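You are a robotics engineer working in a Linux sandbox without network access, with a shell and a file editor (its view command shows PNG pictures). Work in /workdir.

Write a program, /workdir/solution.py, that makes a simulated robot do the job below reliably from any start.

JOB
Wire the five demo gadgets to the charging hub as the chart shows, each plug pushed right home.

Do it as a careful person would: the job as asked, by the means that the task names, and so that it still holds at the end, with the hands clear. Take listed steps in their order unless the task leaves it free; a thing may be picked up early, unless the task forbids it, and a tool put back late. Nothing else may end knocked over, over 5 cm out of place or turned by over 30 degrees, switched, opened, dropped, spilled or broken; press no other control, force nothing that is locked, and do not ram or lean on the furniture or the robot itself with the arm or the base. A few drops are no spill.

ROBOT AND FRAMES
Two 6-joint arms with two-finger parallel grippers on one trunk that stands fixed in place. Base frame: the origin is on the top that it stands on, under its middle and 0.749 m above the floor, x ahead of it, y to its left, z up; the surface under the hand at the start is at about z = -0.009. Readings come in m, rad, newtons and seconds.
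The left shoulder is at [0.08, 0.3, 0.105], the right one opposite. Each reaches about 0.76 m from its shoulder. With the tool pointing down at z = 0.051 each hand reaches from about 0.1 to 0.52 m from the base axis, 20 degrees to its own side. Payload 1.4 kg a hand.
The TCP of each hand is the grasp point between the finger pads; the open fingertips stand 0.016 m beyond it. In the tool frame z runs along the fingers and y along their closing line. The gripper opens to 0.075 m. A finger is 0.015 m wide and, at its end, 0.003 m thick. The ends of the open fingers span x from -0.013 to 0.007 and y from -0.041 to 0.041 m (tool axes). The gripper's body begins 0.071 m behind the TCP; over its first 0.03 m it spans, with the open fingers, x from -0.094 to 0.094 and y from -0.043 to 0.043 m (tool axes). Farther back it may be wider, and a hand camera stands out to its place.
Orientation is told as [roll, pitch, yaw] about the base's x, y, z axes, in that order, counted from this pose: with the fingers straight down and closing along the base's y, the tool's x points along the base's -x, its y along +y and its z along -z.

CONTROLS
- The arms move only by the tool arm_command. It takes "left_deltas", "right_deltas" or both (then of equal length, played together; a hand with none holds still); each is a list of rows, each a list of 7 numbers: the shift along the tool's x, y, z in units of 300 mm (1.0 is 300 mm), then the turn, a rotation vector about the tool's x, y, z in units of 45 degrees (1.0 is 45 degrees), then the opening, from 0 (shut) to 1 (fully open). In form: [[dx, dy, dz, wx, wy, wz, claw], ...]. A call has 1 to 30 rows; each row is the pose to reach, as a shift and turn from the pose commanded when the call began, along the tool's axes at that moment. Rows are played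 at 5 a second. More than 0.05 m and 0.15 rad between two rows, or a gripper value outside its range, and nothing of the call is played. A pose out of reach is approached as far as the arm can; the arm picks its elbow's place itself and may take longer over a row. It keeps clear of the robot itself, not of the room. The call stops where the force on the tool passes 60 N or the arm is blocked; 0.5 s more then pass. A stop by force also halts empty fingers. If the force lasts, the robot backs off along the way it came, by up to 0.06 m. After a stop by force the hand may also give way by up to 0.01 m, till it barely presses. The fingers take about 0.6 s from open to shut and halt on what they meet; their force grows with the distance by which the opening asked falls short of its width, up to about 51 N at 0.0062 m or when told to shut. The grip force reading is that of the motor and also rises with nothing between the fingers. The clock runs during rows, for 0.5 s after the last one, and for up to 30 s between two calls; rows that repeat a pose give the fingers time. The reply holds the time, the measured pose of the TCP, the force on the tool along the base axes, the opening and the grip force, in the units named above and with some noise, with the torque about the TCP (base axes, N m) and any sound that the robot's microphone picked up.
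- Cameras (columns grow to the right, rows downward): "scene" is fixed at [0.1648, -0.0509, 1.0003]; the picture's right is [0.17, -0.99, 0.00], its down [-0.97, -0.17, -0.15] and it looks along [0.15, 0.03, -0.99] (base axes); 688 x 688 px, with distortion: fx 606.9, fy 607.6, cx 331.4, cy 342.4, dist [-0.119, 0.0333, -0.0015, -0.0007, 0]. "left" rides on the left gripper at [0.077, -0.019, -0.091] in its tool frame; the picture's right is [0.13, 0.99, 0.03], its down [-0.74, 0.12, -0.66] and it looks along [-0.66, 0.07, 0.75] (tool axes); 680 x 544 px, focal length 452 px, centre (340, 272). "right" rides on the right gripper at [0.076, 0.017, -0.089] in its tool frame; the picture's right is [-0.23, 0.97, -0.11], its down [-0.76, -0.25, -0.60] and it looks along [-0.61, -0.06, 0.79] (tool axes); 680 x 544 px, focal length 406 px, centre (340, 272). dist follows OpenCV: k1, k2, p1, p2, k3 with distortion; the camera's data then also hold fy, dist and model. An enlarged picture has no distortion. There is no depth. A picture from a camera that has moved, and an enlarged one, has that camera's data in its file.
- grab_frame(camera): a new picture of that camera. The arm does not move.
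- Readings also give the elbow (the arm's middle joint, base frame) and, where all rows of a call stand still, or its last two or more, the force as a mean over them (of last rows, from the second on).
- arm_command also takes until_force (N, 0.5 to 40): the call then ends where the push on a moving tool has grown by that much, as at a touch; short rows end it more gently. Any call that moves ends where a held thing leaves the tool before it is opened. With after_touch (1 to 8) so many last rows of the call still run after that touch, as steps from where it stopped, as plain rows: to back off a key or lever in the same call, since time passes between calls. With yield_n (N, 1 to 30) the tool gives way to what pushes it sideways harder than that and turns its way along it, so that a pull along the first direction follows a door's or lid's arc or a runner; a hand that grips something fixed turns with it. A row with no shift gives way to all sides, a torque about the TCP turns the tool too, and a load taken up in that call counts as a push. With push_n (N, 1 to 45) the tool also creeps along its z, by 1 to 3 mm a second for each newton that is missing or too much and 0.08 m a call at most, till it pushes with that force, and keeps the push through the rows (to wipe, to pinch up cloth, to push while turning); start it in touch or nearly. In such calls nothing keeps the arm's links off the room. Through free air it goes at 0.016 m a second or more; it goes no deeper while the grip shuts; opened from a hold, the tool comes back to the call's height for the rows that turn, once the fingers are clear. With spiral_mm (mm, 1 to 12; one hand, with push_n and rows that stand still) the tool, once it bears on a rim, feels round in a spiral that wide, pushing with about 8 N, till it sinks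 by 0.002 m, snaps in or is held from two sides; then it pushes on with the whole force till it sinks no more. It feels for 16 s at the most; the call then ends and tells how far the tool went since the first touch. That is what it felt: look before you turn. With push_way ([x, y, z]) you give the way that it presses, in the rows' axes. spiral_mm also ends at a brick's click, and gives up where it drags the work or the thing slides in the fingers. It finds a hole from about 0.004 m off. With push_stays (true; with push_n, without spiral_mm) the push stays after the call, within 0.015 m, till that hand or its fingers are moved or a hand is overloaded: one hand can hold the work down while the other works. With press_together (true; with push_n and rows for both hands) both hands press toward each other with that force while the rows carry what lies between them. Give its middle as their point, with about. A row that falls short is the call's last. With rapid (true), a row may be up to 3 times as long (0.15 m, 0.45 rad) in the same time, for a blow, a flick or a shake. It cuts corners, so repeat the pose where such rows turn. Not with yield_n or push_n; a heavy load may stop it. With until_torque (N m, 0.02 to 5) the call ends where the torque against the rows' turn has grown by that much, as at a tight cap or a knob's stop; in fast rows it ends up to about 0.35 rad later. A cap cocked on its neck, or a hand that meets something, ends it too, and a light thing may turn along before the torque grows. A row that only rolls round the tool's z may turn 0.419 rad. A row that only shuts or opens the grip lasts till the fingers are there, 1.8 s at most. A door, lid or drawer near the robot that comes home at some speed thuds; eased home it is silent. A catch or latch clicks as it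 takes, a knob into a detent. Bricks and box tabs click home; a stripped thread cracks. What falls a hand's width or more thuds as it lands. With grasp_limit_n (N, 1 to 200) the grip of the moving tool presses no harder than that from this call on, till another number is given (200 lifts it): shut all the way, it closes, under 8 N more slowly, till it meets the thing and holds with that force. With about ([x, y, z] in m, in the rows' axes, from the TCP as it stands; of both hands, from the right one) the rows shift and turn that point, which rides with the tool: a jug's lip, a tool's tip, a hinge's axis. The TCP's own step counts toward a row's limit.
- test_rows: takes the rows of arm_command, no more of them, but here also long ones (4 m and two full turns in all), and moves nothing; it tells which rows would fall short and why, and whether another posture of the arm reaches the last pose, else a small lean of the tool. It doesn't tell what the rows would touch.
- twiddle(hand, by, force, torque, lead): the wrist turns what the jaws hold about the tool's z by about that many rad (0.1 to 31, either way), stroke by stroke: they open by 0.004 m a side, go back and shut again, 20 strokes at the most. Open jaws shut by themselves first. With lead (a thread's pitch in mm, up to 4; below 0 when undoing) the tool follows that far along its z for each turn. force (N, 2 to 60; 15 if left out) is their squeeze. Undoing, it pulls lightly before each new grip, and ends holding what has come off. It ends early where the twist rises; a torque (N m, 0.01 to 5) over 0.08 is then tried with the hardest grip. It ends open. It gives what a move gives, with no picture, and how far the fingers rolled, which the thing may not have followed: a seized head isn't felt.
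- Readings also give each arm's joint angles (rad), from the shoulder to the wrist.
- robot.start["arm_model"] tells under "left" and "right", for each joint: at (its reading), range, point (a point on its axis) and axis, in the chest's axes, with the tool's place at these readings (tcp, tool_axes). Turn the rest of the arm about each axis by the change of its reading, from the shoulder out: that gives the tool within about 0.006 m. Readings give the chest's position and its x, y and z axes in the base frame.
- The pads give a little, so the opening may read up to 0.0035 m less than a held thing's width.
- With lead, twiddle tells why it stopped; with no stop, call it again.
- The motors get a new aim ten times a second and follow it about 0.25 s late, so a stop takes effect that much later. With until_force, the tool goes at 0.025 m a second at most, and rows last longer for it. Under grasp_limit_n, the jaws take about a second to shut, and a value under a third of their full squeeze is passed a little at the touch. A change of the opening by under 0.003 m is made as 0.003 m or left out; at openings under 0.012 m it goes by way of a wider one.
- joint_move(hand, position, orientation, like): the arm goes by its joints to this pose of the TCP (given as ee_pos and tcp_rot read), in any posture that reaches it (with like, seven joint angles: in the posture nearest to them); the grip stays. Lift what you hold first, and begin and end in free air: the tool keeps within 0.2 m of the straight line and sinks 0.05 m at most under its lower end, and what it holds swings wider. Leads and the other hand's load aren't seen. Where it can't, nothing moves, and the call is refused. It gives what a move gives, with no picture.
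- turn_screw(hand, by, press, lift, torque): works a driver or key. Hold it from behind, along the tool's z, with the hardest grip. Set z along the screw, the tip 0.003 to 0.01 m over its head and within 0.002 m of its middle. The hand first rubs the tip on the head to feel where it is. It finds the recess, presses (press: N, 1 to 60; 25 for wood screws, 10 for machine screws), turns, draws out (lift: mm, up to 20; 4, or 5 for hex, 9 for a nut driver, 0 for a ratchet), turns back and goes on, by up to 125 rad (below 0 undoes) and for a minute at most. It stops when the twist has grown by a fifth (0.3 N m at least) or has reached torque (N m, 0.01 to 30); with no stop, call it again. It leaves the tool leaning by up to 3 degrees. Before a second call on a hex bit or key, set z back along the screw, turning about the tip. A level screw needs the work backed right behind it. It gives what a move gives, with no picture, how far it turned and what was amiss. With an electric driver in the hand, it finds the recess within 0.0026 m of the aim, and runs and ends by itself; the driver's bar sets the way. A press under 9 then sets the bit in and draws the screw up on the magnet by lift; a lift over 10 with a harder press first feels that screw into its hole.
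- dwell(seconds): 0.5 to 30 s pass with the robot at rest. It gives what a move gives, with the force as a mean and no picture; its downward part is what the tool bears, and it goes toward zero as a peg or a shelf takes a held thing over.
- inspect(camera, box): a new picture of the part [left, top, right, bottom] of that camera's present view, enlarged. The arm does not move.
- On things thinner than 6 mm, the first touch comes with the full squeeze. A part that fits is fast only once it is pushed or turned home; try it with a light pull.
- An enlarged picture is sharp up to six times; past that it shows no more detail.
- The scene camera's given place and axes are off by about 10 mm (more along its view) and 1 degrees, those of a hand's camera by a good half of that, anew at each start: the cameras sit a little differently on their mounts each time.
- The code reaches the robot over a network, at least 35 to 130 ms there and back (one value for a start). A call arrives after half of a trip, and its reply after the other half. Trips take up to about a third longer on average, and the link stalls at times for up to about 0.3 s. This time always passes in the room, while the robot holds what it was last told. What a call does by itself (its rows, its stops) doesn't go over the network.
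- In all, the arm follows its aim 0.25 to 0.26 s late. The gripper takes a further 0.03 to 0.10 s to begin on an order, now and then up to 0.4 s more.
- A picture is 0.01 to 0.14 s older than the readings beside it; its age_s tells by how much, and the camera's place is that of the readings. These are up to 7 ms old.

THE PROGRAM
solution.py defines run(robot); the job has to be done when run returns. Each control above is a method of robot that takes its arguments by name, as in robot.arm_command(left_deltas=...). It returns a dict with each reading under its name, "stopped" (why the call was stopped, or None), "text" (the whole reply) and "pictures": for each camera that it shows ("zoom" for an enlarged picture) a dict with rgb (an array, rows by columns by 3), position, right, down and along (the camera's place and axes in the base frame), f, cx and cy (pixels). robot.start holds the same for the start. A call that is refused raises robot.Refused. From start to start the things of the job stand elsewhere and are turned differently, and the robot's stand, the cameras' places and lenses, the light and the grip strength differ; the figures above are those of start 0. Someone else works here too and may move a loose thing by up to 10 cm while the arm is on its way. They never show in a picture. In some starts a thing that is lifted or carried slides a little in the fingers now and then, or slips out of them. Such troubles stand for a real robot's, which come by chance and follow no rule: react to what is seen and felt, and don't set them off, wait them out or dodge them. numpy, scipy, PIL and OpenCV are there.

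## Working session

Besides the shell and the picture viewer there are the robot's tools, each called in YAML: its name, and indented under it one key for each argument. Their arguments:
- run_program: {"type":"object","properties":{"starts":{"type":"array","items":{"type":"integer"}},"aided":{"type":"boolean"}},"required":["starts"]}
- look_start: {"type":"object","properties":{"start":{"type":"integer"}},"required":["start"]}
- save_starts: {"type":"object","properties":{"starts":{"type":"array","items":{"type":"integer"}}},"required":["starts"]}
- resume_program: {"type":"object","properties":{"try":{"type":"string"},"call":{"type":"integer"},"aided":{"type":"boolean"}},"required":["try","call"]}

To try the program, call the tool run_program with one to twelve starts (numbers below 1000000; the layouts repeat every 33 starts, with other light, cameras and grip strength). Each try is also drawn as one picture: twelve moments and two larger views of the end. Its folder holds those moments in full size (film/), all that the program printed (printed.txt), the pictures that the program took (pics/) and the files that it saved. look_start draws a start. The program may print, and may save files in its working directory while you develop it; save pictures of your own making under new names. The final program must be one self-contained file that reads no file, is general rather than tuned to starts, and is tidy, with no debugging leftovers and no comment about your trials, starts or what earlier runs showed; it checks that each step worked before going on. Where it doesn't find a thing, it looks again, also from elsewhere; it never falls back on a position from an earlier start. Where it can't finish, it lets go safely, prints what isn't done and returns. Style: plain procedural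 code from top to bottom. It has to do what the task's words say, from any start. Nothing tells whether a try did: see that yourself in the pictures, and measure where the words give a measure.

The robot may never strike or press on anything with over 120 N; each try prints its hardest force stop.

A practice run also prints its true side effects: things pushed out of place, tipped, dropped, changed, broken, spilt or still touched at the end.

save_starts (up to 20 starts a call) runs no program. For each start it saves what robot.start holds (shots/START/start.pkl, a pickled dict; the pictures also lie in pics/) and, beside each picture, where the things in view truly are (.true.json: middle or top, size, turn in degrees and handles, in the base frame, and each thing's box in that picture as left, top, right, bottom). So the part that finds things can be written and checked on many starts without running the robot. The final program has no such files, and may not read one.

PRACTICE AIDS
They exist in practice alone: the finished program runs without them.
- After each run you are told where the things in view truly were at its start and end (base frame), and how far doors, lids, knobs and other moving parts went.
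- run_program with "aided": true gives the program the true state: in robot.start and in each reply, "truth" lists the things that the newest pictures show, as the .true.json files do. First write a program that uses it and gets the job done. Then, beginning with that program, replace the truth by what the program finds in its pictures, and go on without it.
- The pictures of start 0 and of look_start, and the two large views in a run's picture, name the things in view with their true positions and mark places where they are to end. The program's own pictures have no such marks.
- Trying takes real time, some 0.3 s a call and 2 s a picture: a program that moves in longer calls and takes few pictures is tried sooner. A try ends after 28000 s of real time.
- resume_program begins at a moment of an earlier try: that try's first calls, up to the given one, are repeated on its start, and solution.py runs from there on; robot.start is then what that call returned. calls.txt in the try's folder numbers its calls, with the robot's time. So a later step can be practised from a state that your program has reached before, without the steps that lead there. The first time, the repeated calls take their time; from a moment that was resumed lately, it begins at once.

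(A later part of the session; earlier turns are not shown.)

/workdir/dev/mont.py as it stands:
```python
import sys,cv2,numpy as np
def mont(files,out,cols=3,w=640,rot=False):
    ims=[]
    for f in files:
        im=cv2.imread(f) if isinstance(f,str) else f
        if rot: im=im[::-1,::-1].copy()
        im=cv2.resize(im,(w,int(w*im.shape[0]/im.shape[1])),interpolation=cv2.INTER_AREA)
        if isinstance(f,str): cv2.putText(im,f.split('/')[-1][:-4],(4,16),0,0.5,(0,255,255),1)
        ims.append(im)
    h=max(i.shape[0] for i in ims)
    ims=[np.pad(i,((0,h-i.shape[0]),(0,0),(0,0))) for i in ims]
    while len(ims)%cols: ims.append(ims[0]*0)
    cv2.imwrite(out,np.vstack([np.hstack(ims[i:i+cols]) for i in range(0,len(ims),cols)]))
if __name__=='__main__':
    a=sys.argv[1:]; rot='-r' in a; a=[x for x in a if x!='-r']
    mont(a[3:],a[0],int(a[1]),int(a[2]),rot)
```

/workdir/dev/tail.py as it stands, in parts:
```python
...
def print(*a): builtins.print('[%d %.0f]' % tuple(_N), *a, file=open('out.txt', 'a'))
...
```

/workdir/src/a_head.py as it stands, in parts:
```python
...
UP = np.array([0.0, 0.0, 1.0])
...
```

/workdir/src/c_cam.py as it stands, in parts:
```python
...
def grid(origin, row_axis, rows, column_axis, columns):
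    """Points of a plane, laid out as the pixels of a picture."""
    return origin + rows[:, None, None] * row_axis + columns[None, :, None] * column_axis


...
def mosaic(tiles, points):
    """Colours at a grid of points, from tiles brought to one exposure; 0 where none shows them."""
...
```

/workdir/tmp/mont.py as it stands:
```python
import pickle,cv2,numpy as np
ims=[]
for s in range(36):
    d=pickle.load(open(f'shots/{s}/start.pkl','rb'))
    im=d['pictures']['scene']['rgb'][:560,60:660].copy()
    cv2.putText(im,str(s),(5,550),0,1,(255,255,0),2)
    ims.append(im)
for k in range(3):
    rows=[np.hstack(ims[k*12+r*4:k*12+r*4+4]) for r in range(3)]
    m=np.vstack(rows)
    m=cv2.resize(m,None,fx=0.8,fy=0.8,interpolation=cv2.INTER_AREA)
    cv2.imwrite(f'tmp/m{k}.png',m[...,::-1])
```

run_program:
  starts: [0,2,5,7,11,14,18,21,25,27,29,31]
  aided: true

```text
start 0: the program ran to its end; ended at 17 s after 25 calls; force stops 0; side effects: none; picture: runs/017_start0/film.png
truly, at the start (base frame, m): yellow lead middle [0.343, 0.026, -0.004]; yellow large plug middle [0.343, 0.194, -0.005], turned 17.0 degrees; yellow round plug middle [0.333, -0.146, -0.003], turned 174.0 degrees; red lead middle [0.172, 0.006, -0.007]; red large plug middle [0.109, 0.152, -0.005], turned 47.0 degrees; red small plug middle [0.19, -0.16, -0.005], turned -168.0 degrees; green lead middle [0.374, -0.079, -0.007]; green large plug middle [0.354, 0.091, -0.005], turned 7.0 degrees; green round plug middle [0.394, -0.25, -0.003], turned -173.0 degrees; blue lead middle [0.279, -0.005, -0.006]; blue large plug middle [0.289, 0.164, -0.005], turned -5.0 degrees; blue small plug middle [0.318, -0.164, -0.005], turned -151.0 degrees; purple lead middle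 [0.266, 0.082, -0.007]; purple large plug middle [0.328, 0.239, -0.005], turned -20.0 degrees; purple small plug middle [0.198, -0.073, -0.005], turned 154.0 degrees; camera module middle [0.477, -0.416, 0.006], turned -80.0 degrees
truly, at the end (base frame, m): yellow lead middle [0.343, 0.026, -0.004]; yellow large plug middle [0.343, 0.194, -0.005], turned 17.0 degrees; yellow round plug middle [0.333, -0.146, -0.003], turned 174.0 degrees; red lead middle [0.172, 0.006, -0.007]; red large plug middle [0.109, 0.152, -0.005], turned 47.0 degrees; red small plug middle [0.19, -0.16, -0.005], turned -168.0 degrees; green lead middle [0.374, -0.079, -0.007]; green large plug middle [0.354, 0.091, -0.005], turned 7.0 degrees; green round plug middle [0.394, -0.25, -0.003], turned -173.0 degrees; blue lead middle [0.279, -0.005, -0.006]; blue large plug middle [0.289, 0.164, -0.005], turned -5.0 degrees; blue small plug middle [0.318, -0.164, -0.005], turned -151.0 degrees; purple lead middle [0.266, 0.082, -0.007]; purple large plug middle [0.328, 0.239, -0.005], turned -20.0 degrees; purple small plug middle [0.198, -0.073, -0.005], turned 154.0 degrees; front cover middle [0.349, -0.452, 0.001], turned -104.0 degrees

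start 2: the program ran to its end; ended at 17 s after 25 calls; force stops 0; side effects: none; picture: runs/017_start2/film.png
truly, at the start (base frame, m): yellow lead middle [0.332, -0.041, -0.004]; yellow large plug middle [0.357, 0.099, -0.003], turned 26.0 degrees; yellow round plug middle [0.23, -0.163, -0.002], turned 160.0 degrees; red lead middle [0.149, -0.093, -0.005]; red large plug middle [0.138, 0.067, -0.003], turned 24.0 degrees; red small plug middle [0.175, -0.239, -0.003], turned -124.0 degrees; green lead middle [0.317, -0.11, -0.003]; green large plug middle [0.342, 0.02, -0.003], turned 16.0 degrees; green round plug middle [0.284, -0.263, -0.002], turned 177.0 degrees; blue lead middle [0.349, -0.198, -0.005]; blue large plug middle [0.271, -0.052, -0.003], turned 33.0 degrees; blue small plug middle [0.371, -0.363, -0.003], turned 177.0 degrees; purple lead middle [0.192, -0.019, -0.003]; purple large plug middle [0.292, 0.113, -0.003], turned -45.0 degrees; purple small plug middle [0.17, -0.175, -0.003], turned -166.0 degrees; wiring chart middle [0.62, -0.149, 0.206], turned -97.0 degrees
truly, at the end (base frame, m): yellow lead middle [0.332, -0.041, -0.004]; yellow large plug middle [0.357, 0.099, -0.003], turned 26.0 degrees; yellow round plug middle [0.23, -0.163, -0.002], turned 160.0 degrees; red lead middle [0.149, -0.093, -0.005]; red large plug middle [0.138, 0.067, -0.003], turned 24.0 degrees; red small plug middle [0.175, -0.239, -0.003], turned -124.0 degrees; green lead middle [0.317, -0.11, -0.003]; green large plug middle [0.342, 0.02, -0.003], turned 16.0 degrees; green round plug middle [0.284, -0.263, -0.002], turned 177.0 degrees; blue lead middle [0.349, -0.198, -0.005]; blue large plug middle [0.271,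 -0.052, -0.003], turned 33.0 degrees; blue small plug middle [0.371, -0.363, -0.003], turned 177.0 degrees; purple lead middle [0.192, -0.019, -0.003]; purple large plug middle [0.292, 0.113, -0.003], turned -45.0 degrees; purple small plug middle [0.17, -0.175, -0.003], turned -166.0 degrees; front cover middle [0.26, -0.56, 0.002], turned -96.0 degrees

start 5: the program ran to its end; ended at 16 s after 24 calls; force stops 0; side effects: none; picture: runs/017_start5/film.png
truly, at the start (base frame, m): yellow lead middle [0.268, -0.056, 0.004]; yellow large plug middle [0.216, 0.082, 0.004], turned 27.0 degrees; yellow round plug middle [0.31, -0.218, 0.003], turned -170.0 degrees; red lead middle [0.162, -0.19, 0.001]; red large plug middle [0.138, -0.037, 0.002], turned -16.0 degrees; red small plug middle [0.255, -0.312, 0.004], turned -125.0 degrees; green lead middle [0.271, -0.129, 0.001]; green large plug middle [0.18, 0.009, 0.002], turned 46.0 degrees; green round plug middle [0.311, -0.294, 0.003], turned -173.0 degrees; blue lead middle [0.245, -0.13, 0.004]; blue large plug middle [0.21, 0.019, 0.002], turned 29.0 degrees; blue small plug middle [0.164, -0.251, 0.002], turned 114.0 degrees; purple lead middle [0.251, -0.084, 0.002]; purple large plug middle [0.305, 0.058, 0.004], turned -56.0 degrees; purple small plug middle [0.226, -0.251, 0.002], turned 173.0 degrees; wiring chart middle [0.541, -0.195, 0.207], turned -92.0 degrees
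truly, at the end (base frame, m): yellow lead middle [0.268, -0.056, 0.004]; yellow large plug middle [0.216, 0.082, 0.004], turned 27.0 degrees; yellow round plug middle [0.31, -0.218, 0.003], turned -170.0 degrees; red lead middle [0.162, -0.19, 0.001]; red large plug middle [0.138, -0.037, 0.002], turned -16.0 degrees; red small plug middle [0.255, -0.312, 0.004], turned -125.0 degrees; green lead middle [0.271, -0.129, 0.001]; green large plug middle [0.18, 0.009, 0.002], turned 46.0 degrees; green round plug middle [0.311, -0.294, 0.003], turned -173.0 degrees; blue lead middle [0.245, -0.13, 0.004]; blue large plug middle [0.21, 0.019, 0.002], turned 29.0 degrees; blue small plug middle [0.164, -0.251, 0.002], turned 114.0 degrees; purple lead middle [0.251, -0.084, 0.002]; purple large plug middle [0.305, 0.058, 0.004], turned -56.0 degrees; purple small plug middle [0.226, -0.251, 0.002], turned 173.0 degrees; front cover middle [0.205, -0.51, 0.007], turned -114.0 degrees

start 7: the program ran to its end; ended at 17 s after 23 calls; force stops 0; side effects: none; picture: runs/017_start7/film.png
truly, at the start (base frame, m): yellow lead middle [0.388, 0.108, -0.002]; yellow large plug middle [0.385, 0.248, -0.002], turned 62.0 degrees; yellow round plug middle [0.383, -0.055, 0.0], turned -164.0 degrees; red lead middle [0.168, -0.024, -0.004]; red large plug middle [0.131, 0.141, -0.002], turned 18.0 degrees; red small plug middle [0.233, -0.178, -0.002], turned -155.0 degrees; green lead middle [0.4, -0.062, -0.003]; green large plug middle [0.352, 0.102, -0.002], turned 16.0 degrees; green round plug middle [0.449, -0.229, 0.0], turned -164.0 degrees; blue lead middle [0.316, 0.024, -0.004]; blue large plug middle [0.27, 0.17, -0.002], turned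 46.0 degrees; blue small plug middle [0.289, -0.14, -0.002], turned 171.0 degrees; purple lead middle [0.328, 0.005, -0.003]; purple large plug middle [0.225, 0.101, -0.002], turned 91.0 degrees; purple small plug middle [0.336, -0.155, -0.002], turned 163.0 degrees; camera module middle [0.483, -0.424, 0.009], turned -82.0 degrees
truly, at the end (base frame, m): yellow lead middle [0.388, 0.108, -0.002]; yellow large plug middle [0.385, 0.248, -0.002], turned 62.0 degrees; yellow round plug middle [0.383, -0.055, 0.0], turned -164.0 degrees; red lead middle [0.168, -0.024, -0.004]; red large plug middle [0.131, 0.141, -0.002], turned 18.0 degrees; red small plug middle [0.233, -0.178, -0.002], turned -155.0 degrees; green lead middle [0.4, -0.062, -0.003]; green large plug middle [0.352, 0.102, -0.002], turned 16.0 degrees; green round plug middle [0.449, -0.229, 0.0], turned -164.0 degrees; blue lead middle [0.316, 0.024, -0.004]; blue large plug middle [0.27, 0.17, -0.002], turned 46.0 degrees; blue small plug middle [0.289, -0.14, -0.002], turned 171.0 degrees; purple lead middle [0.328, 0.005, -0.003]; purple large plug middle [0.225, 0.101, -0.002], turned 91.0 degrees; purple small plug middle [0.336, -0.155, -0.002], turned 163.0 degrees; front cover middle [0.364, -0.456, 0.004], turned -84.0 degrees

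start 11: the program ran to its end; ended at 19 s after 25 calls; force stops 0; side effects: none; picture: runs/017_start11/film.png
truly, at the start (base frame, m): yellow lead middle [0.404, 0.099, 0.002]; yellow large plug middle [0.386, 0.265, 0.004], turned 16.0 degrees; yellow round plug middle [0.373, -0.068, 0.005], turned 160.0 degrees; red lead middle [0.19, 0.022, 0.002]; red large plug middle [0.166, 0.175, 0.004], turned 48.0 degrees; red small plug middle [0.183, -0.143, 0.004], turned -165.0 degrees; green lead middle [0.292, -0.089, 0.002]; green large plug middle [0.313, 0.074, 0.004], turned -31.0 degrees; green round plug middle [0.296, -0.259, 0.005], turned 169.0 degrees; blue lead middle [0.371, 0.029, 0.003]; blue large plug middle [0.453, 0.177, 0.004], turned -38.0 degrees; blue small plug middle [0.344, -0.134, 0.004], turned -177.0 degrees; purple lead middle [0.217, 0.024, 0.004]; purple large plug middle [0.268, 0.16, 0.004], turned -64.0 degrees; purple small plug middle [0.255, -0.136, 0.004], turned -175.0 degrees; camera module middle [0.349, -0.434, 0.014], turned -99.0 degrees
truly, at the end (base frame, m): yellow lead middle [0.404, 0.099, 0.002]; yellow large plug middle [0.386, 0.265, 0.004], turned 16.0 degrees; yellow round plug middle [0.373, -0.068, 0.005], turned 160.0 degrees; red lead middle [0.19, 0.022, 0.002]; red large plug middle [0.166, 0.175, 0.004], turned 48.0 degrees; red small plug middle [0.183, -0.143, 0.004], turned -165.0 degrees; green lead middle [0.292, -0.089, 0.002]; green large plug middle [0.313, 0.074, 0.004], turned -31.0 degrees; green round plug middle [0.296, -0.259, 0.005], turned 169.0 degrees; blue lead middle [0.371, 0.029, 0.003]; blue large plug middle [0.453, 0.177, 0.004], turned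 -38.0 degrees; blue small plug middle [0.344, -0.134, 0.004], turned -177.0 degrees; purple lead middle [0.217, 0.024, 0.004]; purple large plug middle [0.268, 0.16, 0.004], turned -64.0 degrees; purple small plug middle [0.255, -0.136, 0.004], turned -175.0 degrees; chassis middle [0.201, -0.534, 0.01], turned -112.0 degrees

start 14: the program ran to its end; ended at 16 s after 24 calls; force stops 0; side effects: none; picture: runs/017_start14/film.png
truly, at the start (base frame, m): yellow lead middle [0.298, 0.156, -0.004]; yellow large plug middle [0.243, 0.317, -0.002], turned 19.0 degrees; yellow round plug middle [0.353, -0.009, 0.0], turned -161.0 degrees; red lead middle [0.102, -0.005, -0.004]; red large plug middle [0.077, 0.152, -0.002], turned -14.0 degrees; red small plug middle [0.219, -0.097, -0.002], turned -94.0 degrees; green lead middle [0.33, -0.062, -0.004]; green large plug middle [0.317, 0.107, 0.003], turned -1.0 degrees; green round plug middle [0.367, -0.232, 0.0], turned -167.0 degrees; blue lead middle [0.28, 0.005, -0.003]; blue large plug middle [0.345, 0.15, -0.002], turned -42.0 degrees; blue small plug middle [0.316, -0.148, -0.002], turned -147.0 degrees; purple lead middle [0.197, 0.118, -0.004]; purple large plug middle [0.139, 0.27, -0.002], turned 39.0 degrees; purple small plug middle [0.221, -0.048, -0.002], turned -160.0 degrees; camera module middle [0.486, -0.387, 0.009], turned -77.0 degrees
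truly, at the end (base frame, m): yellow lead middle [0.298, 0.156, -0.004]; yellow large plug middle [0.243, 0.317, -0.002], turned 19.0 degrees; yellow round plug middle [0.353, -0.009, 0.0], turned -161.0 degrees; red lead middle [0.102, -0.005, -0.004]; red large plug middle [0.077, 0.152, -0.002], turned -14.0 degrees; red small plug middle [0.219, -0.097, -0.002], turned -94.0 degrees; green lead middle [0.33, -0.062, -0.004]; green large plug middle [0.317, 0.107, 0.003], turned -1.0 degrees; green round plug middle [0.367, -0.232, 0.0], turned -167.0 degrees; blue lead middle [0.28, 0.005, -0.003]; blue large plug middle [0.345, 0.15, -0.002], turned -42.0 degrees; blue small plug middle [0.316, -0.148, -0.002], turned -147.0 degrees; purple lead middle [0.197, 0.118, -0.004]; purple large plug middle [0.139, 0.27, -0.002], turned 39.0 degrees; purple small plug middle [0.221, -0.048, -0.002], turned -160.0 degrees; chassis middle [0.398, -0.547, 0.005], turned -58.0 degrees

start 18: the program ran to its end; ended at 16 s after 25 calls; force stops 0; side effects: none; picture: runs/017_start18/film.png
truly, at the start (base frame, m): yellow lead middle [0.318, 0.07, 0.002]; yellow large plug middle [0.286, 0.239, 0.004], turned 11.0 degrees; yellow round plug middle [0.343, -0.099, 0.005], turned -177.0 degrees; red lead middle [0.166, 0.014, 0.002]; red large plug middle [0.129, 0.179, 0.004], turned 0.0 degrees; red small plug middle [0.154, -0.142, 0.004], turned 148.0 degrees; green lead middle [0.31, -0.095, 0.004]; green large plug middle [0.364, 0.061, 0.005], turned -1.0 degrees; green round plug middle [0.289, -0.243, 0.005], turned -135.0 degrees; blue lead middle [0.365, -0.156, 0.002]; blue large plug middle [0.352, 0.015, 0.004], turned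 -2.0 degrees; blue small plug middle [0.392, -0.324, 0.004], turned -170.0 degrees; purple lead middle [0.202, 0.076, 0.002]; purple large plug middle [0.248, 0.234, 0.004], turned -13.0 degrees; purple small plug middle [0.249, -0.064, 0.004], turned -130.0 degrees; camera module middle [0.365, -0.43, 0.015], turned -93.0 degrees
truly, at the end (base frame, m): yellow lead middle [0.318, 0.07, 0.002]; yellow large plug middle [0.286, 0.239, 0.004], turned 11.0 degrees; yellow round plug middle [0.343, -0.099, 0.005], turned -177.0 degrees; red lead middle [0.166, 0.014, 0.002]; red large plug middle [0.129, 0.179, 0.004], turned 0.0 degrees; red small plug middle [0.154, -0.142, 0.004], turned 148.0 degrees; green lead middle [0.31, -0.095, 0.004]; green large plug middle [0.364, 0.061, 0.005], turned -1.0 degrees; green round plug middle [0.289, -0.243, 0.005], turned -135.0 degrees; blue lead middle [0.365, -0.156, 0.002]; blue large plug middle [0.352, 0.015, 0.004], turned -2.0 degrees; blue small plug middle [0.392, -0.324, 0.004], turned -170.0 degrees; purple lead middle [0.202, 0.076, 0.002]; purple large plug middle [0.248, 0.234, 0.004], turned -13.0 degrees; purple small plug middle [0.249, -0.064, 0.004], turned -130.0 degrees; chassis middle [0.222, -0.536, 0.011], turned -91.0 degrees

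start 21: the program ran to its end; ended at 17 s after 25 calls; force stops 0; side effects: none; picture: runs/017_start21/film.png
truly, at the start (base frame, m): yellow lead middle [0.342, 0.121, 0.001]; yellow large plug middle [0.335, 0.292, 0.002], turned 2.0 degrees; yellow round plug middle [0.349, -0.053, 0.004], turned -177.0 degrees; red lead middle [0.333, -0.104, 0.002]; red large plug middle [0.361, 0.061, 0.003], turned -10.0 degrees; red small plug middle [0.384, -0.242, 0.003], turned -125.0 degrees; green lead middle [0.33, 0.03, 0.002]; green large plug middle [0.326, 0.202, 0.002], turned 0.0 degrees; green round plug middle [0.328, -0.144, 0.004], turned 176.0 degrees; blue lead middle [0.265, -0.19, 0.001]; blue large plug middle [0.283, -0.027, 0.002], turned 3.0 degrees; blue small plug middle [0.306, -0.335, 0.003], turned -143.0 degrees; purple lead middle [0.22, -0.107, 0.001]; purple large plug middle [0.178, 0.034, 0.002], turned 49.0 degrees; purple small plug middle [0.155, -0.256, 0.003], turned 148.0 degrees; camera module middle [0.414, -0.446, 0.013], turned -88.0 degrees
truly, at the end (base frame, m): yellow lead middle [0.342, 0.121, 0.001]; yellow large plug middle [0.335, 0.292, 0.002], turned 2.0 degrees; yellow round plug middle [0.349, -0.053, 0.004], turned -177.0 degrees; red lead middle [0.333, -0.104, 0.002]; red large plug middle [0.361, 0.061, 0.003], turned -10.0 degrees; red small plug middle [0.384, -0.242, 0.003], turned -125.0 degrees; green lead middle [0.33, 0.03, 0.002]; green large plug middle [0.326, 0.202, 0.002], turned 0.0 degrees; green round plug middle [0.328, -0.144, 0.004], turned 176.0 degrees; blue lead middle [0.265, -0.19, 0.001]; blue large plug middle [0.283, -0.027, 0.002], turned 3.0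 degrees; blue small plug middle [0.306, -0.335, 0.003], turned -143.0 degrees; purple lead middle [0.22, -0.107, 0.001]; purple large plug middle [0.178, 0.034, 0.002], turned 49.0 degrees; purple small plug middle [0.155, -0.256, 0.003], turned 148.0 degrees; front cover middle [0.282, -0.49, 0.008], turned -84.0 degrees

start 25: the program ran to its end; ended at 18 s after 26 calls; force stops 0; side effects: none; picture: runs/017_start25/film.png
truly, at the start (base frame, m): yellow lead middle [0.335, 0.101, -0.004]; yellow large plug middle [0.385, 0.264, -0.003], turned -17.0 degrees; yellow round plug middle [0.285, -0.065, -0.001], turned 163.0 degrees; red lead middle [0.178, 0.084, -0.005]; red large plug middle [0.12, 0.242, -0.003], turned 18.0 degrees; red small plug middle [0.187, -0.081, -0.003], turned 164.0 degrees; green lead middle [0.354, 0.035, -0.002]; green large plug middle [0.341, 0.201, -0.002], turned 11.0 degrees; green round plug middle [0.356, -0.122, 0.0], turned -135.0 degrees; blue lead middle [0.241, 0.05, -0.005]; blue large plug middle [0.247, 0.22, -0.003], turned -3.0 degrees; blue small plug middle [0.236, -0.118, -0.003], turned 165.0 degrees; purple lead middle [0.362, 0.138, 0.003]; purple large plug middle [0.354, 0.307, -0.003], turned -2.0 degrees; purple small plug middle [0.391, -0.026, 0.032], turned -166.0 degrees; phone battery middle [0.27, -0.515, 0.008], turned -104.0 degrees
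truly, at the end (base frame, m): yellow lead middle [0.335, 0.101, -0.004]; yellow large plug middle [0.385, 0.264, -0.003], turned -17.0 degrees; yellow round plug middle [0.285, -0.065, -0.001], turned 163.0 degrees; red lead middle [0.178, 0.084, -0.005]; red large plug middle [0.12, 0.242, -0.003], turned 18.0 degrees; red small plug middle [0.187, -0.081, -0.003], turned 164.0 degrees; green lead middle [0.354, 0.035, -0.002]; green large plug middle [0.341, 0.201, -0.002], turned 11.0 degrees; green round plug middle [0.356, -0.122, 0.0], turned -135.0 degrees; blue lead middle [0.241, 0.05, -0.005]; blue large plug middle [0.247, 0.22, -0.003], turned -3.0 degrees; blue small plug middle [0.236, -0.118, -0.003], turned 165.0 degrees; purple lead middle [0.362, 0.138, 0.003]; purple large plug middle [0.354, 0.307, -0.003], turned -2.0 degrees; purple small plug middle [0.391, -0.026, 0.032], turned -166.0 degrees; chassis middle [0.157, -0.496, 0.004], turned -88.0 degrees

start 27: the program ran to its end; ended at 15 s after 26 calls; force stops 1, the hardest at 62 N; side effects: none; picture: runs/017_start27/film.png
truly, at the start (base frame, m): yellow lead middle [0.293, -0.038, -0.003]; yellow large plug middle [0.281, 0.132, -0.003], turned 4.0 degrees; yellow round plug middle [0.3, -0.21, -0.001], turned 179.0 degrees; red lead middle [0.103, -0.017, -0.004]; red large plug middle [0.076, 0.15, -0.003], turned 2.0 degrees; red small plug middle [0.149, -0.178, -0.002], turned -178.0 degrees; green lead middle [0.184, 0.014, -0.004]; green large plug middle [0.147, 0.177, -0.003], turned 15.0 degrees; green round plug middle [0.182, -0.156, -0.001], turned 173.0 degrees; blue lead middle [0.285, -0.118, -0.004]; blue large plug middle [0.301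, 0.052, -0.003], turned -2.0 degrees; blue small plug middle [0.269, -0.287, -0.002], turned 177.0 degrees; purple lead middle [0.253, 0.148, -0.004]; purple large plug middle [0.279, 0.313, -0.003], turned -18.0 degrees; purple small plug middle [0.257, -0.014, -0.002], turned 166.0 degrees; wiring chart middle [0.549, 0.078, 0.207], turned -92.0 degrees
truly, at the end (base frame, m): yellow lead middle [0.293, -0.038, -0.003]; yellow large plug middle [0.281, 0.132, -0.003], turned 4.0 degrees; yellow round plug middle [0.3, -0.21, -0.001], turned 179.0 degrees; red lead middle [0.103, -0.017, -0.004]; red large plug middle [0.076, 0.15, -0.003], turned 2.0 degrees; red small plug middle [0.149, -0.178, -0.002], turned -178.0 degrees; green lead middle [0.184, 0.014, -0.004]; green large plug middle [0.147, 0.177, -0.003], turned 15.0 degrees; green round plug middle [0.182, -0.156, -0.001], turned 173.0 degrees; blue lead middle [0.285, -0.118, -0.004]; blue large plug middle [0.301, 0.052, -0.003], turned -2.0 degrees; blue small plug middle [0.269, -0.287, -0.002], turned 177.0 degrees; purple lead middle [0.253, 0.148, -0.004]; purple large plug middle [0.279, 0.313, -0.003], turned -18.0 degrees; purple small plug middle [0.257, -0.014, -0.002], turned 166.0 degrees; chassis middle [0.195, -0.551, 0.004], turned -86.0 degrees

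start 29: the program ran to its end; ended at 17 s after 25 calls; force stops 0; side effects: none; picture: runs/017_start29/film.png
truly, at the start (base frame, m): yellow lead middle [0.331, 0.069, 0.0]; yellow large plug middle [0.32, 0.229, 0.001], turned 35.0 degrees; yellow round plug middle [0.303, -0.098, 0.002], turned 161.0 degrees; red lead middle [0.159, -0.137, -0.001]; red large plug middle [0.099, 0.018, 0.001], turned -3.0 degrees; red small plug middle [0.242, -0.286, 0.001], turned -158.0 degrees; green lead middle [0.336, -0.081, -0.001]; green large plug middle [0.331, 0.09, 0.002], turned 0.0 degrees; green round plug middle [0.342, -0.255, 0.002], turned -179.0 degrees; blue lead middle [0.233, -0.051, -0.001]; blue large plug middle [0.177, 0.108, 0.001], turned 30.0 degrees; blue small plug middle [0.282, -0.209, 0.001], turned -160.0 degrees; purple lead middle [0.232, 0.098, 0.0]; purple large plug middle [0.202, 0.262, 0.001], turned 14.0 degrees; purple small plug middle [0.177, -0.044, 0.001], turned 120.0 degrees; front cover middle [0.309, -0.468, 0.006], turned -112.0 degrees
truly, at the end (base frame, m): yellow lead middle [0.331, 0.069, 0.0]; yellow large plug middle [0.32, 0.229, 0.001], turned 35.0 degrees; yellow round plug middle [0.303, -0.098, 0.002], turned 161.0 degrees; red lead middle [0.159, -0.137, -0.001]; red large plug middle [0.099, 0.018, 0.001], turned -3.0 degrees; red small plug middle [0.242, -0.286, 0.001], turned -158.0 degrees; green lead middle [0.336, -0.081, -0.001]; green large plug middle [0.331, 0.09, 0.002], turned 0.0 degrees; green round plug middle [0.342, -0.255, 0.002], turned -179.0 degrees; blue lead middle [0.233, -0.051, -0.001]; blue large plug middle [0.177, 0.108, 0.001], turned 30.0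 degrees; blue small plug middle [0.282, -0.209, 0.001], turned -160.0 degrees; purple lead middle [0.232, 0.098, 0.0]; purple large plug middle [0.202, 0.262, 0.001], turned 14.0 degrees; purple small plug middle [0.177, -0.044, 0.001], turned 120.0 degrees; chassis middle [0.27, -0.562, 0.007], turned -129.0 degrees

start 31: the program ran to its end; ended at 16 s after 27 calls; force stops 0; side effects: none; picture: runs/017_start31/film.png
truly, at the start (base frame, m): yellow lead middle [0.312, 0.208, -0.006]; yellow large plug middle [0.275, 0.372, -0.004], turned 3.0 degrees; yellow round plug middle [0.316, 0.037, -0.002], turned 168.0 degrees; red lead middle [0.172, 0.044, -0.006]; red large plug middle [0.194, 0.207, -0.004], turned -14.0 degrees; red small plug middle [0.233, -0.093, -0.004], turned -126.0 degrees; green lead middle [0.355, 0.089, -0.005]; green large plug middle [0.38, 0.251, -0.004], turned -1.0 degrees; green round plug middle [0.321, -0.077, -0.002], turned 167.0 degrees; blue lead middle [0.284, -0.073, -0.006]; blue large plug middle [0.301, 0.086, -0.004], turned -28.0 degrees; blue small plug middle [0.36, -0.214, -0.004], turned -139.0 degrees; purple lead middle [0.212, 0.15, -0.006]; purple large plug middle [0.202, 0.319, -0.004], turned 6.0 degrees; purple small plug middle [0.214, -0.018, -0.004], turned -169.0 degrees; camera module middle [0.388, -0.364, 0.007], turned -92.0 degrees
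truly, at the end (base frame, m): yellow lead middle [0.312, 0.208, -0.006]; yellow large plug middle [0.275, 0.372, -0.004], turned 3.0 degrees; yellow round plug middle [0.316, 0.037, -0.002], turned 168.0 degrees; red lead middle [0.172, 0.044, -0.006]; red large plug middle [0.194, 0.207, -0.004], turned -14.0 degrees; red small plug middle [0.233, -0.093, -0.004], turned -126.0 degrees; green lead middle [0.355, 0.089, -0.005]; green large plug middle [0.38, 0.251, -0.004], turned -1.0 degrees; green round plug middle [0.321, -0.077, -0.002], turned 167.0 degrees; blue lead middle [0.284, -0.073, -0.006]; blue large plug middle [0.301, 0.086, -0.004], turned -28.0 degrees; blue small plug middle [0.36, -0.214, -0.004], turned -139.0 degrees; purple lead middle [0.212, 0.15, -0.006]; purple large plug middle [0.202, 0.319, -0.004], turned 6.0 degrees; purple small plug middle [0.214, -0.018, -0.004], turned -169.0 degrees; chassis middle [0.251, -0.483, 0.003], turned -80.0 degrees
```

```bash
cd /workdir; for s in 0 2 5 7 11 14 18 21 25 27 29 31; do echo $s $(cat runs/017_start$s/out.txt | sed 's/np.float[0-9]*//g' | python3 -c "
import sys,re
print(re.sub(r'(\.\d{3})\d+',r'\1',sys.stdin.read())[:900])"); done; cat runs/017_start27/calls.txt | cut -c1-100 | grep -v inspect
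```

```text
0 [9 4] tiles 5 [10 4] (array([ 0.387, -0.006]), (0.218), (0.040), (2.736), 5) [11 4] left 0.06 0.372 [18 11] right 0.06 0.736
2 [8 4] tiles 4 [9 4] (array([ 0.395, -0.129]), (-0.074), (0.040), (2.241), 5) [10 4] left 0.06 0.473 [17 12] right 0.06 0.630
5 [8 4] tiles 4 [9 4] (array([ 0.345, -0.071 ]), (-0.002), (0.041), (2.300), 5) [10 4] left 0.06 0.434 [17 11] right 0.06 0.522
7 [8 4] tiles 4 [9 4] (array([0.409, 0.022]), (0.152), (0.042), (2.599), 5) [10 4] left 0.06 0.512 [16 11] right 0.06 0.707
11 [8 4] tiles 4 [9 4] (array([0.432, 0.017]), (-0.116), (0.043), (2.839), 5) [10 4] left 0.06 0.742 [17 11] right 0.06 0.522
14 [8 4] tiles 4 [9 4] (array([0.390, 0.022]), (0.218), (0.040), (2.625), 5) [10 4] left 0.06 0.417 [16 10] right 0.06 0.726
18 [8 4] tiles 4 [9 4] (array([ 0.364, -0.018]), (-0.015), (0.044), (3.193), 5) [10 4] left 0.06 0.537 [17 11] right 0.06 0.538
21 [8 4] tiles 4 [9 4] (array([ 0.401, -0.020]), (0.046), (0.043), (2.908), 5) [10 4] left 0.06 0.543 [17 11] right 0.06 0.658
25 [8 4] tiles 4 [9 4] (array([0.402, 0.030]), (-0.229), (0.040), (1.860), 4) [10 4] left 0.06 0.769 [17 11] right 0.06 0.344
27 [1 2] STOPPED t: 1.5 left_ee_pos: [0.371, 0.227, 0.120] left_tcp_rot: [-0.405, -0.182, 0.143] left_contact_force: [-2.3, -1.0, -0.5] left_torque: [-0.08, -0.05, 0.0] left_gripper_width: 0.075 left_finger_force: 0.0 left_joint angles: [0.017, 0.108, 0.0, 1.768, 1.019, 1.201, 0.169] left_elbow: [0.108, 0.299, 0.367] right_ee_pos: [0.397, -0.295, 0.120] right_tcp_rot: [0.005, 0.029, -0.002] right_contact_force: [0.3, -0.7, -0.1] right_torque: [-0.04, -0.05, -0.03] right_gripper_width: 0.075 right_finger_force: 0.0 right_joint angles: [0.009, 0.457, 0.0, 1.285, 1.429, 1.566, 0.01] right_elbow: [0.197, -0.299, 0.342] left joints allow a turn about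 the tool's z of: [2.269, -1.92] chest position: [-0.0, 0.000, 0.104] chest axes: [[1.0, 0.000, 0.0], [-0.000, 1.0, 0.0], [0.0, 0.0, 1.0]] stops so far: 1, the hardest at 62 N stopped in row 5 (left hand): the force on the tool passed its limit at 62
29 [9 4] tiles 5 [10 4] (array([ 0.391, -0.025]), (0.046), (0.043), (2.302), 5) [11 4] left 0.06 0.521 [18 11] right 0.06 0.645
31 [10 4] tiles 6 [11 4] (array([0.424, 0.069]), (-0.025), (0.042), (3.034), 5) [12 4] left 0.06 0.713 [19 10] right 0.06 0.512
1 1.5 s arm_command
2 3.5 s arm_command
3 3.6 s grab_frame
4 3.7 s grab_frame
11 4.2 s grab_frame
13 6.2 s arm_command
14 6.3 s grab_frame
18 9.1 s arm_command
19 11.9 s arm_command
20 11.9 s grab_frame
26 15.1 s arm_command
```

View /workdir/runs/017_start27/film.png

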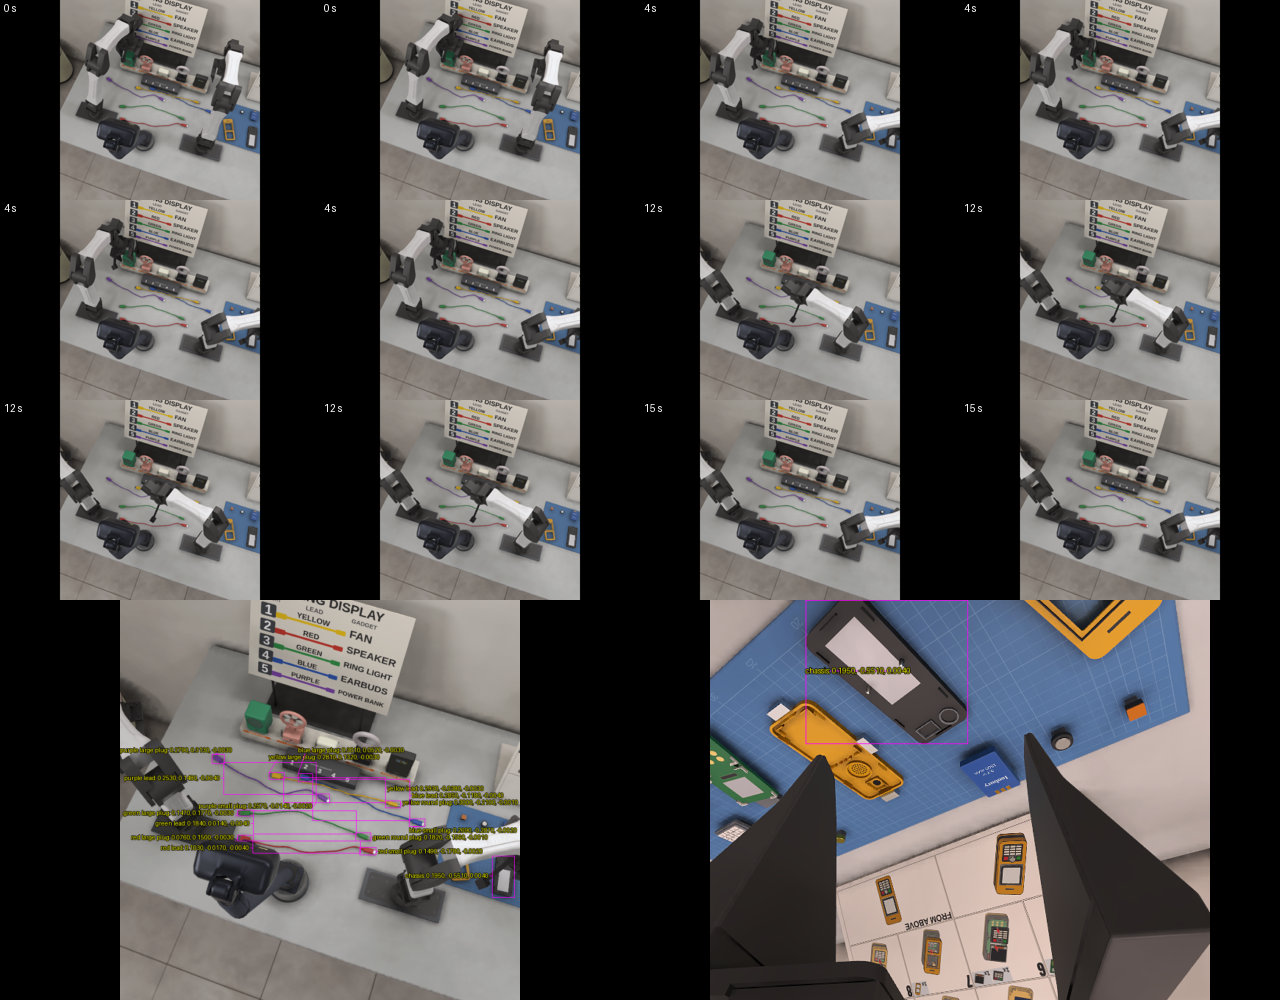

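```bash
cd /workdir
cat > dev/env.py <<'EOF'
import glob,pickle,sys,json,time
for f in sorted(glob.glob('/workdir/src/*.py')): exec(compile(open(f).read(),f,'exec'))
sys.path.insert(0,'/workdir/dev')
from mont import mont
np.set_printoptions(precision=4,suppress=True,linewidth=200)
def mm(v, d=1): return np.round(np.asarray(v,float) * 1000, d).tolist()
def dg(v, d=1): return np.round(np.degrees(v), d).tolist()
def dump(*a): pass
S17=[0,2,5,7,11,14,18,21,25,27,29,31]
def D17(s): return pickle.load(open(f'/workdir/runs/017_start{s}/D.pkl','rb'))
def bgr(x): return np.ascontiguousarray(np.clip(x,0,255).astype(np.uint8)[...,::-1]) if x.ndim==3 else cv2.cvtColor(np.clip(x,0,255).astype(np.uint8),cv2.COLOR_GRAY2BGR)
def loadpic(run,n):
    f=glob.glob(f'/workdir/runs/{run}/pics/{n:03d}_*.png')[0]
    d={k:(np.array(v) if isinstance(v,list) else v) for k,v in json.load(open(f[:-4]+'.json')).items()}
    d['rgb']=cv2.imread(f)[...,::-1].copy(); return d
EOF
python3 - <<'EOF'
exec(open('/workdir/dev/env.py').read())
P=grid(UP*0,np.array([1.,0,0]),np.arange(0.52,0.02,-0.001),np.array([0,1.,0]),np.arange(0.42,-0.42,-0.001))
mont([bgr(mosaic(D17(s)['tiles'],P)) for s in (2,5,14,18,21,25,29,31)],'/workdir/tmp/a.png',2,840)
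EOF
```

```text
(no output)
```

View /workdir/tmp/a.png

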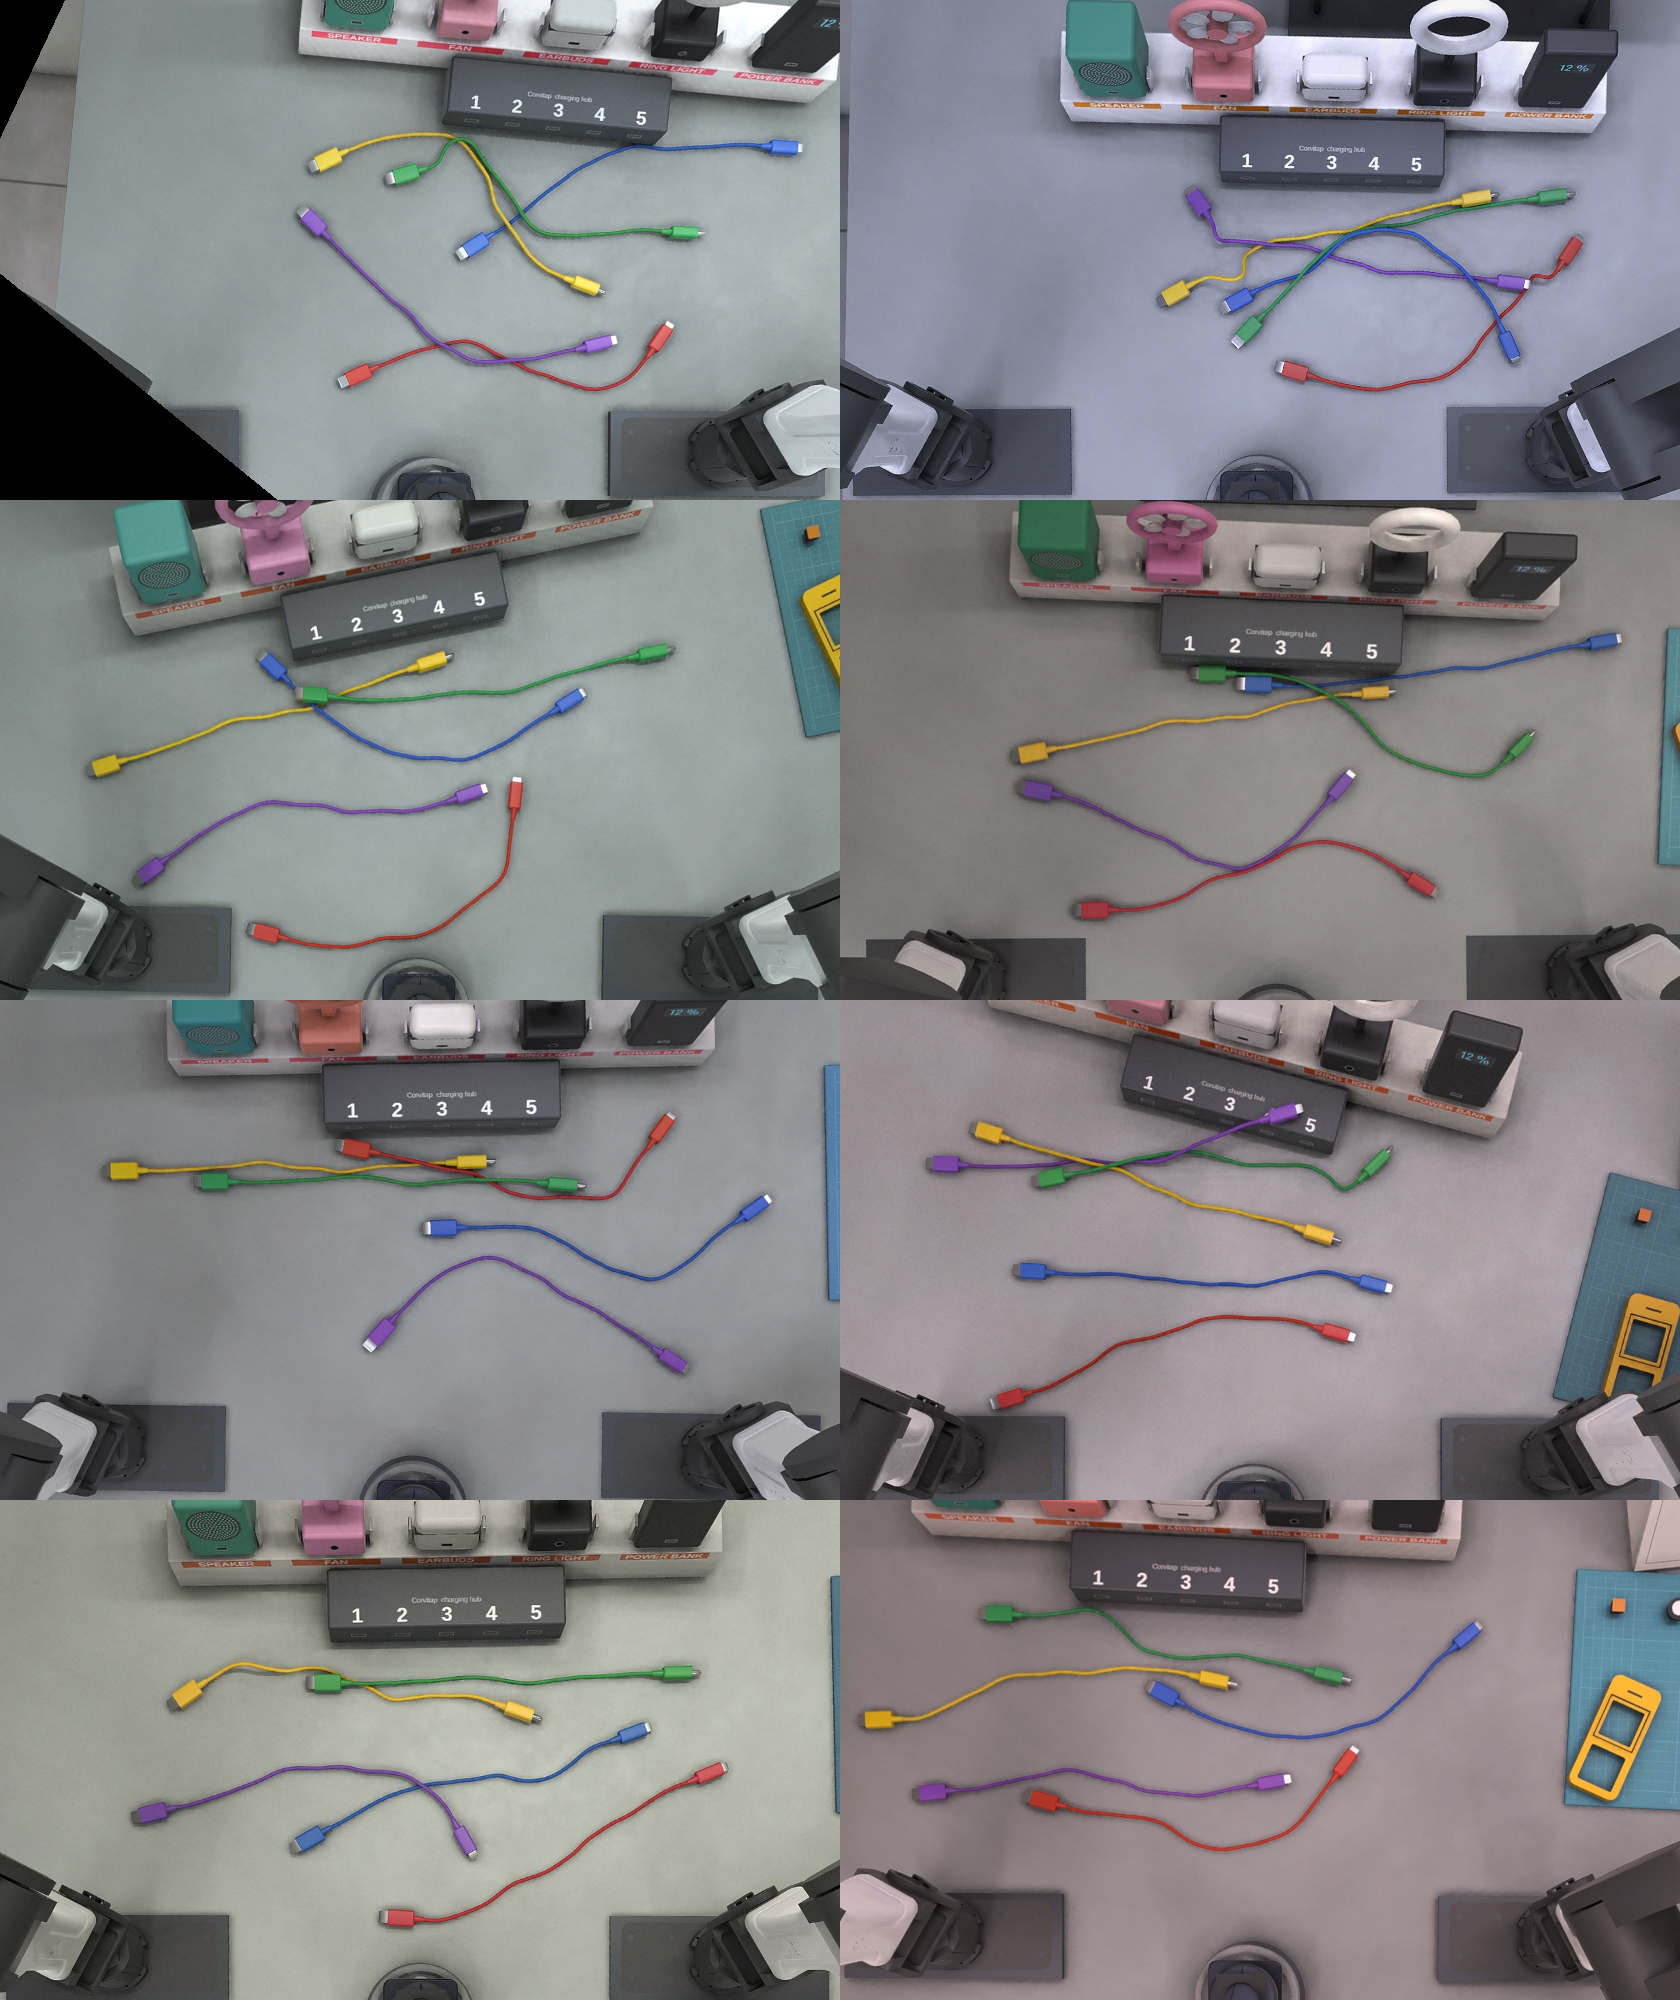

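```bash
cd /workdir && python3 - <<'EOF'
exec(open('/workdir/dev/env.py').read())
ims=[]
for s in (5,25,31):
    D=D17(s)
    for n in('left','right'):
        pic,p,R,t=D['survey',n]; ims.append(bgr(pic['rgb'][::-1,::-1])); print(s,n,len(t),t[0]['f'])
    ims.append(bgr(D['chart']['rgb'])[:550])
mont(ims,'/workdir/tmp/a.png',3,560)
EOF
```

```text
5 left 4 1162.9
5 right 4 1142.5
25 left 4 1106.7
25 right 6 1151.6
31 left 4 1132.4
31 right 5 1133.8
```

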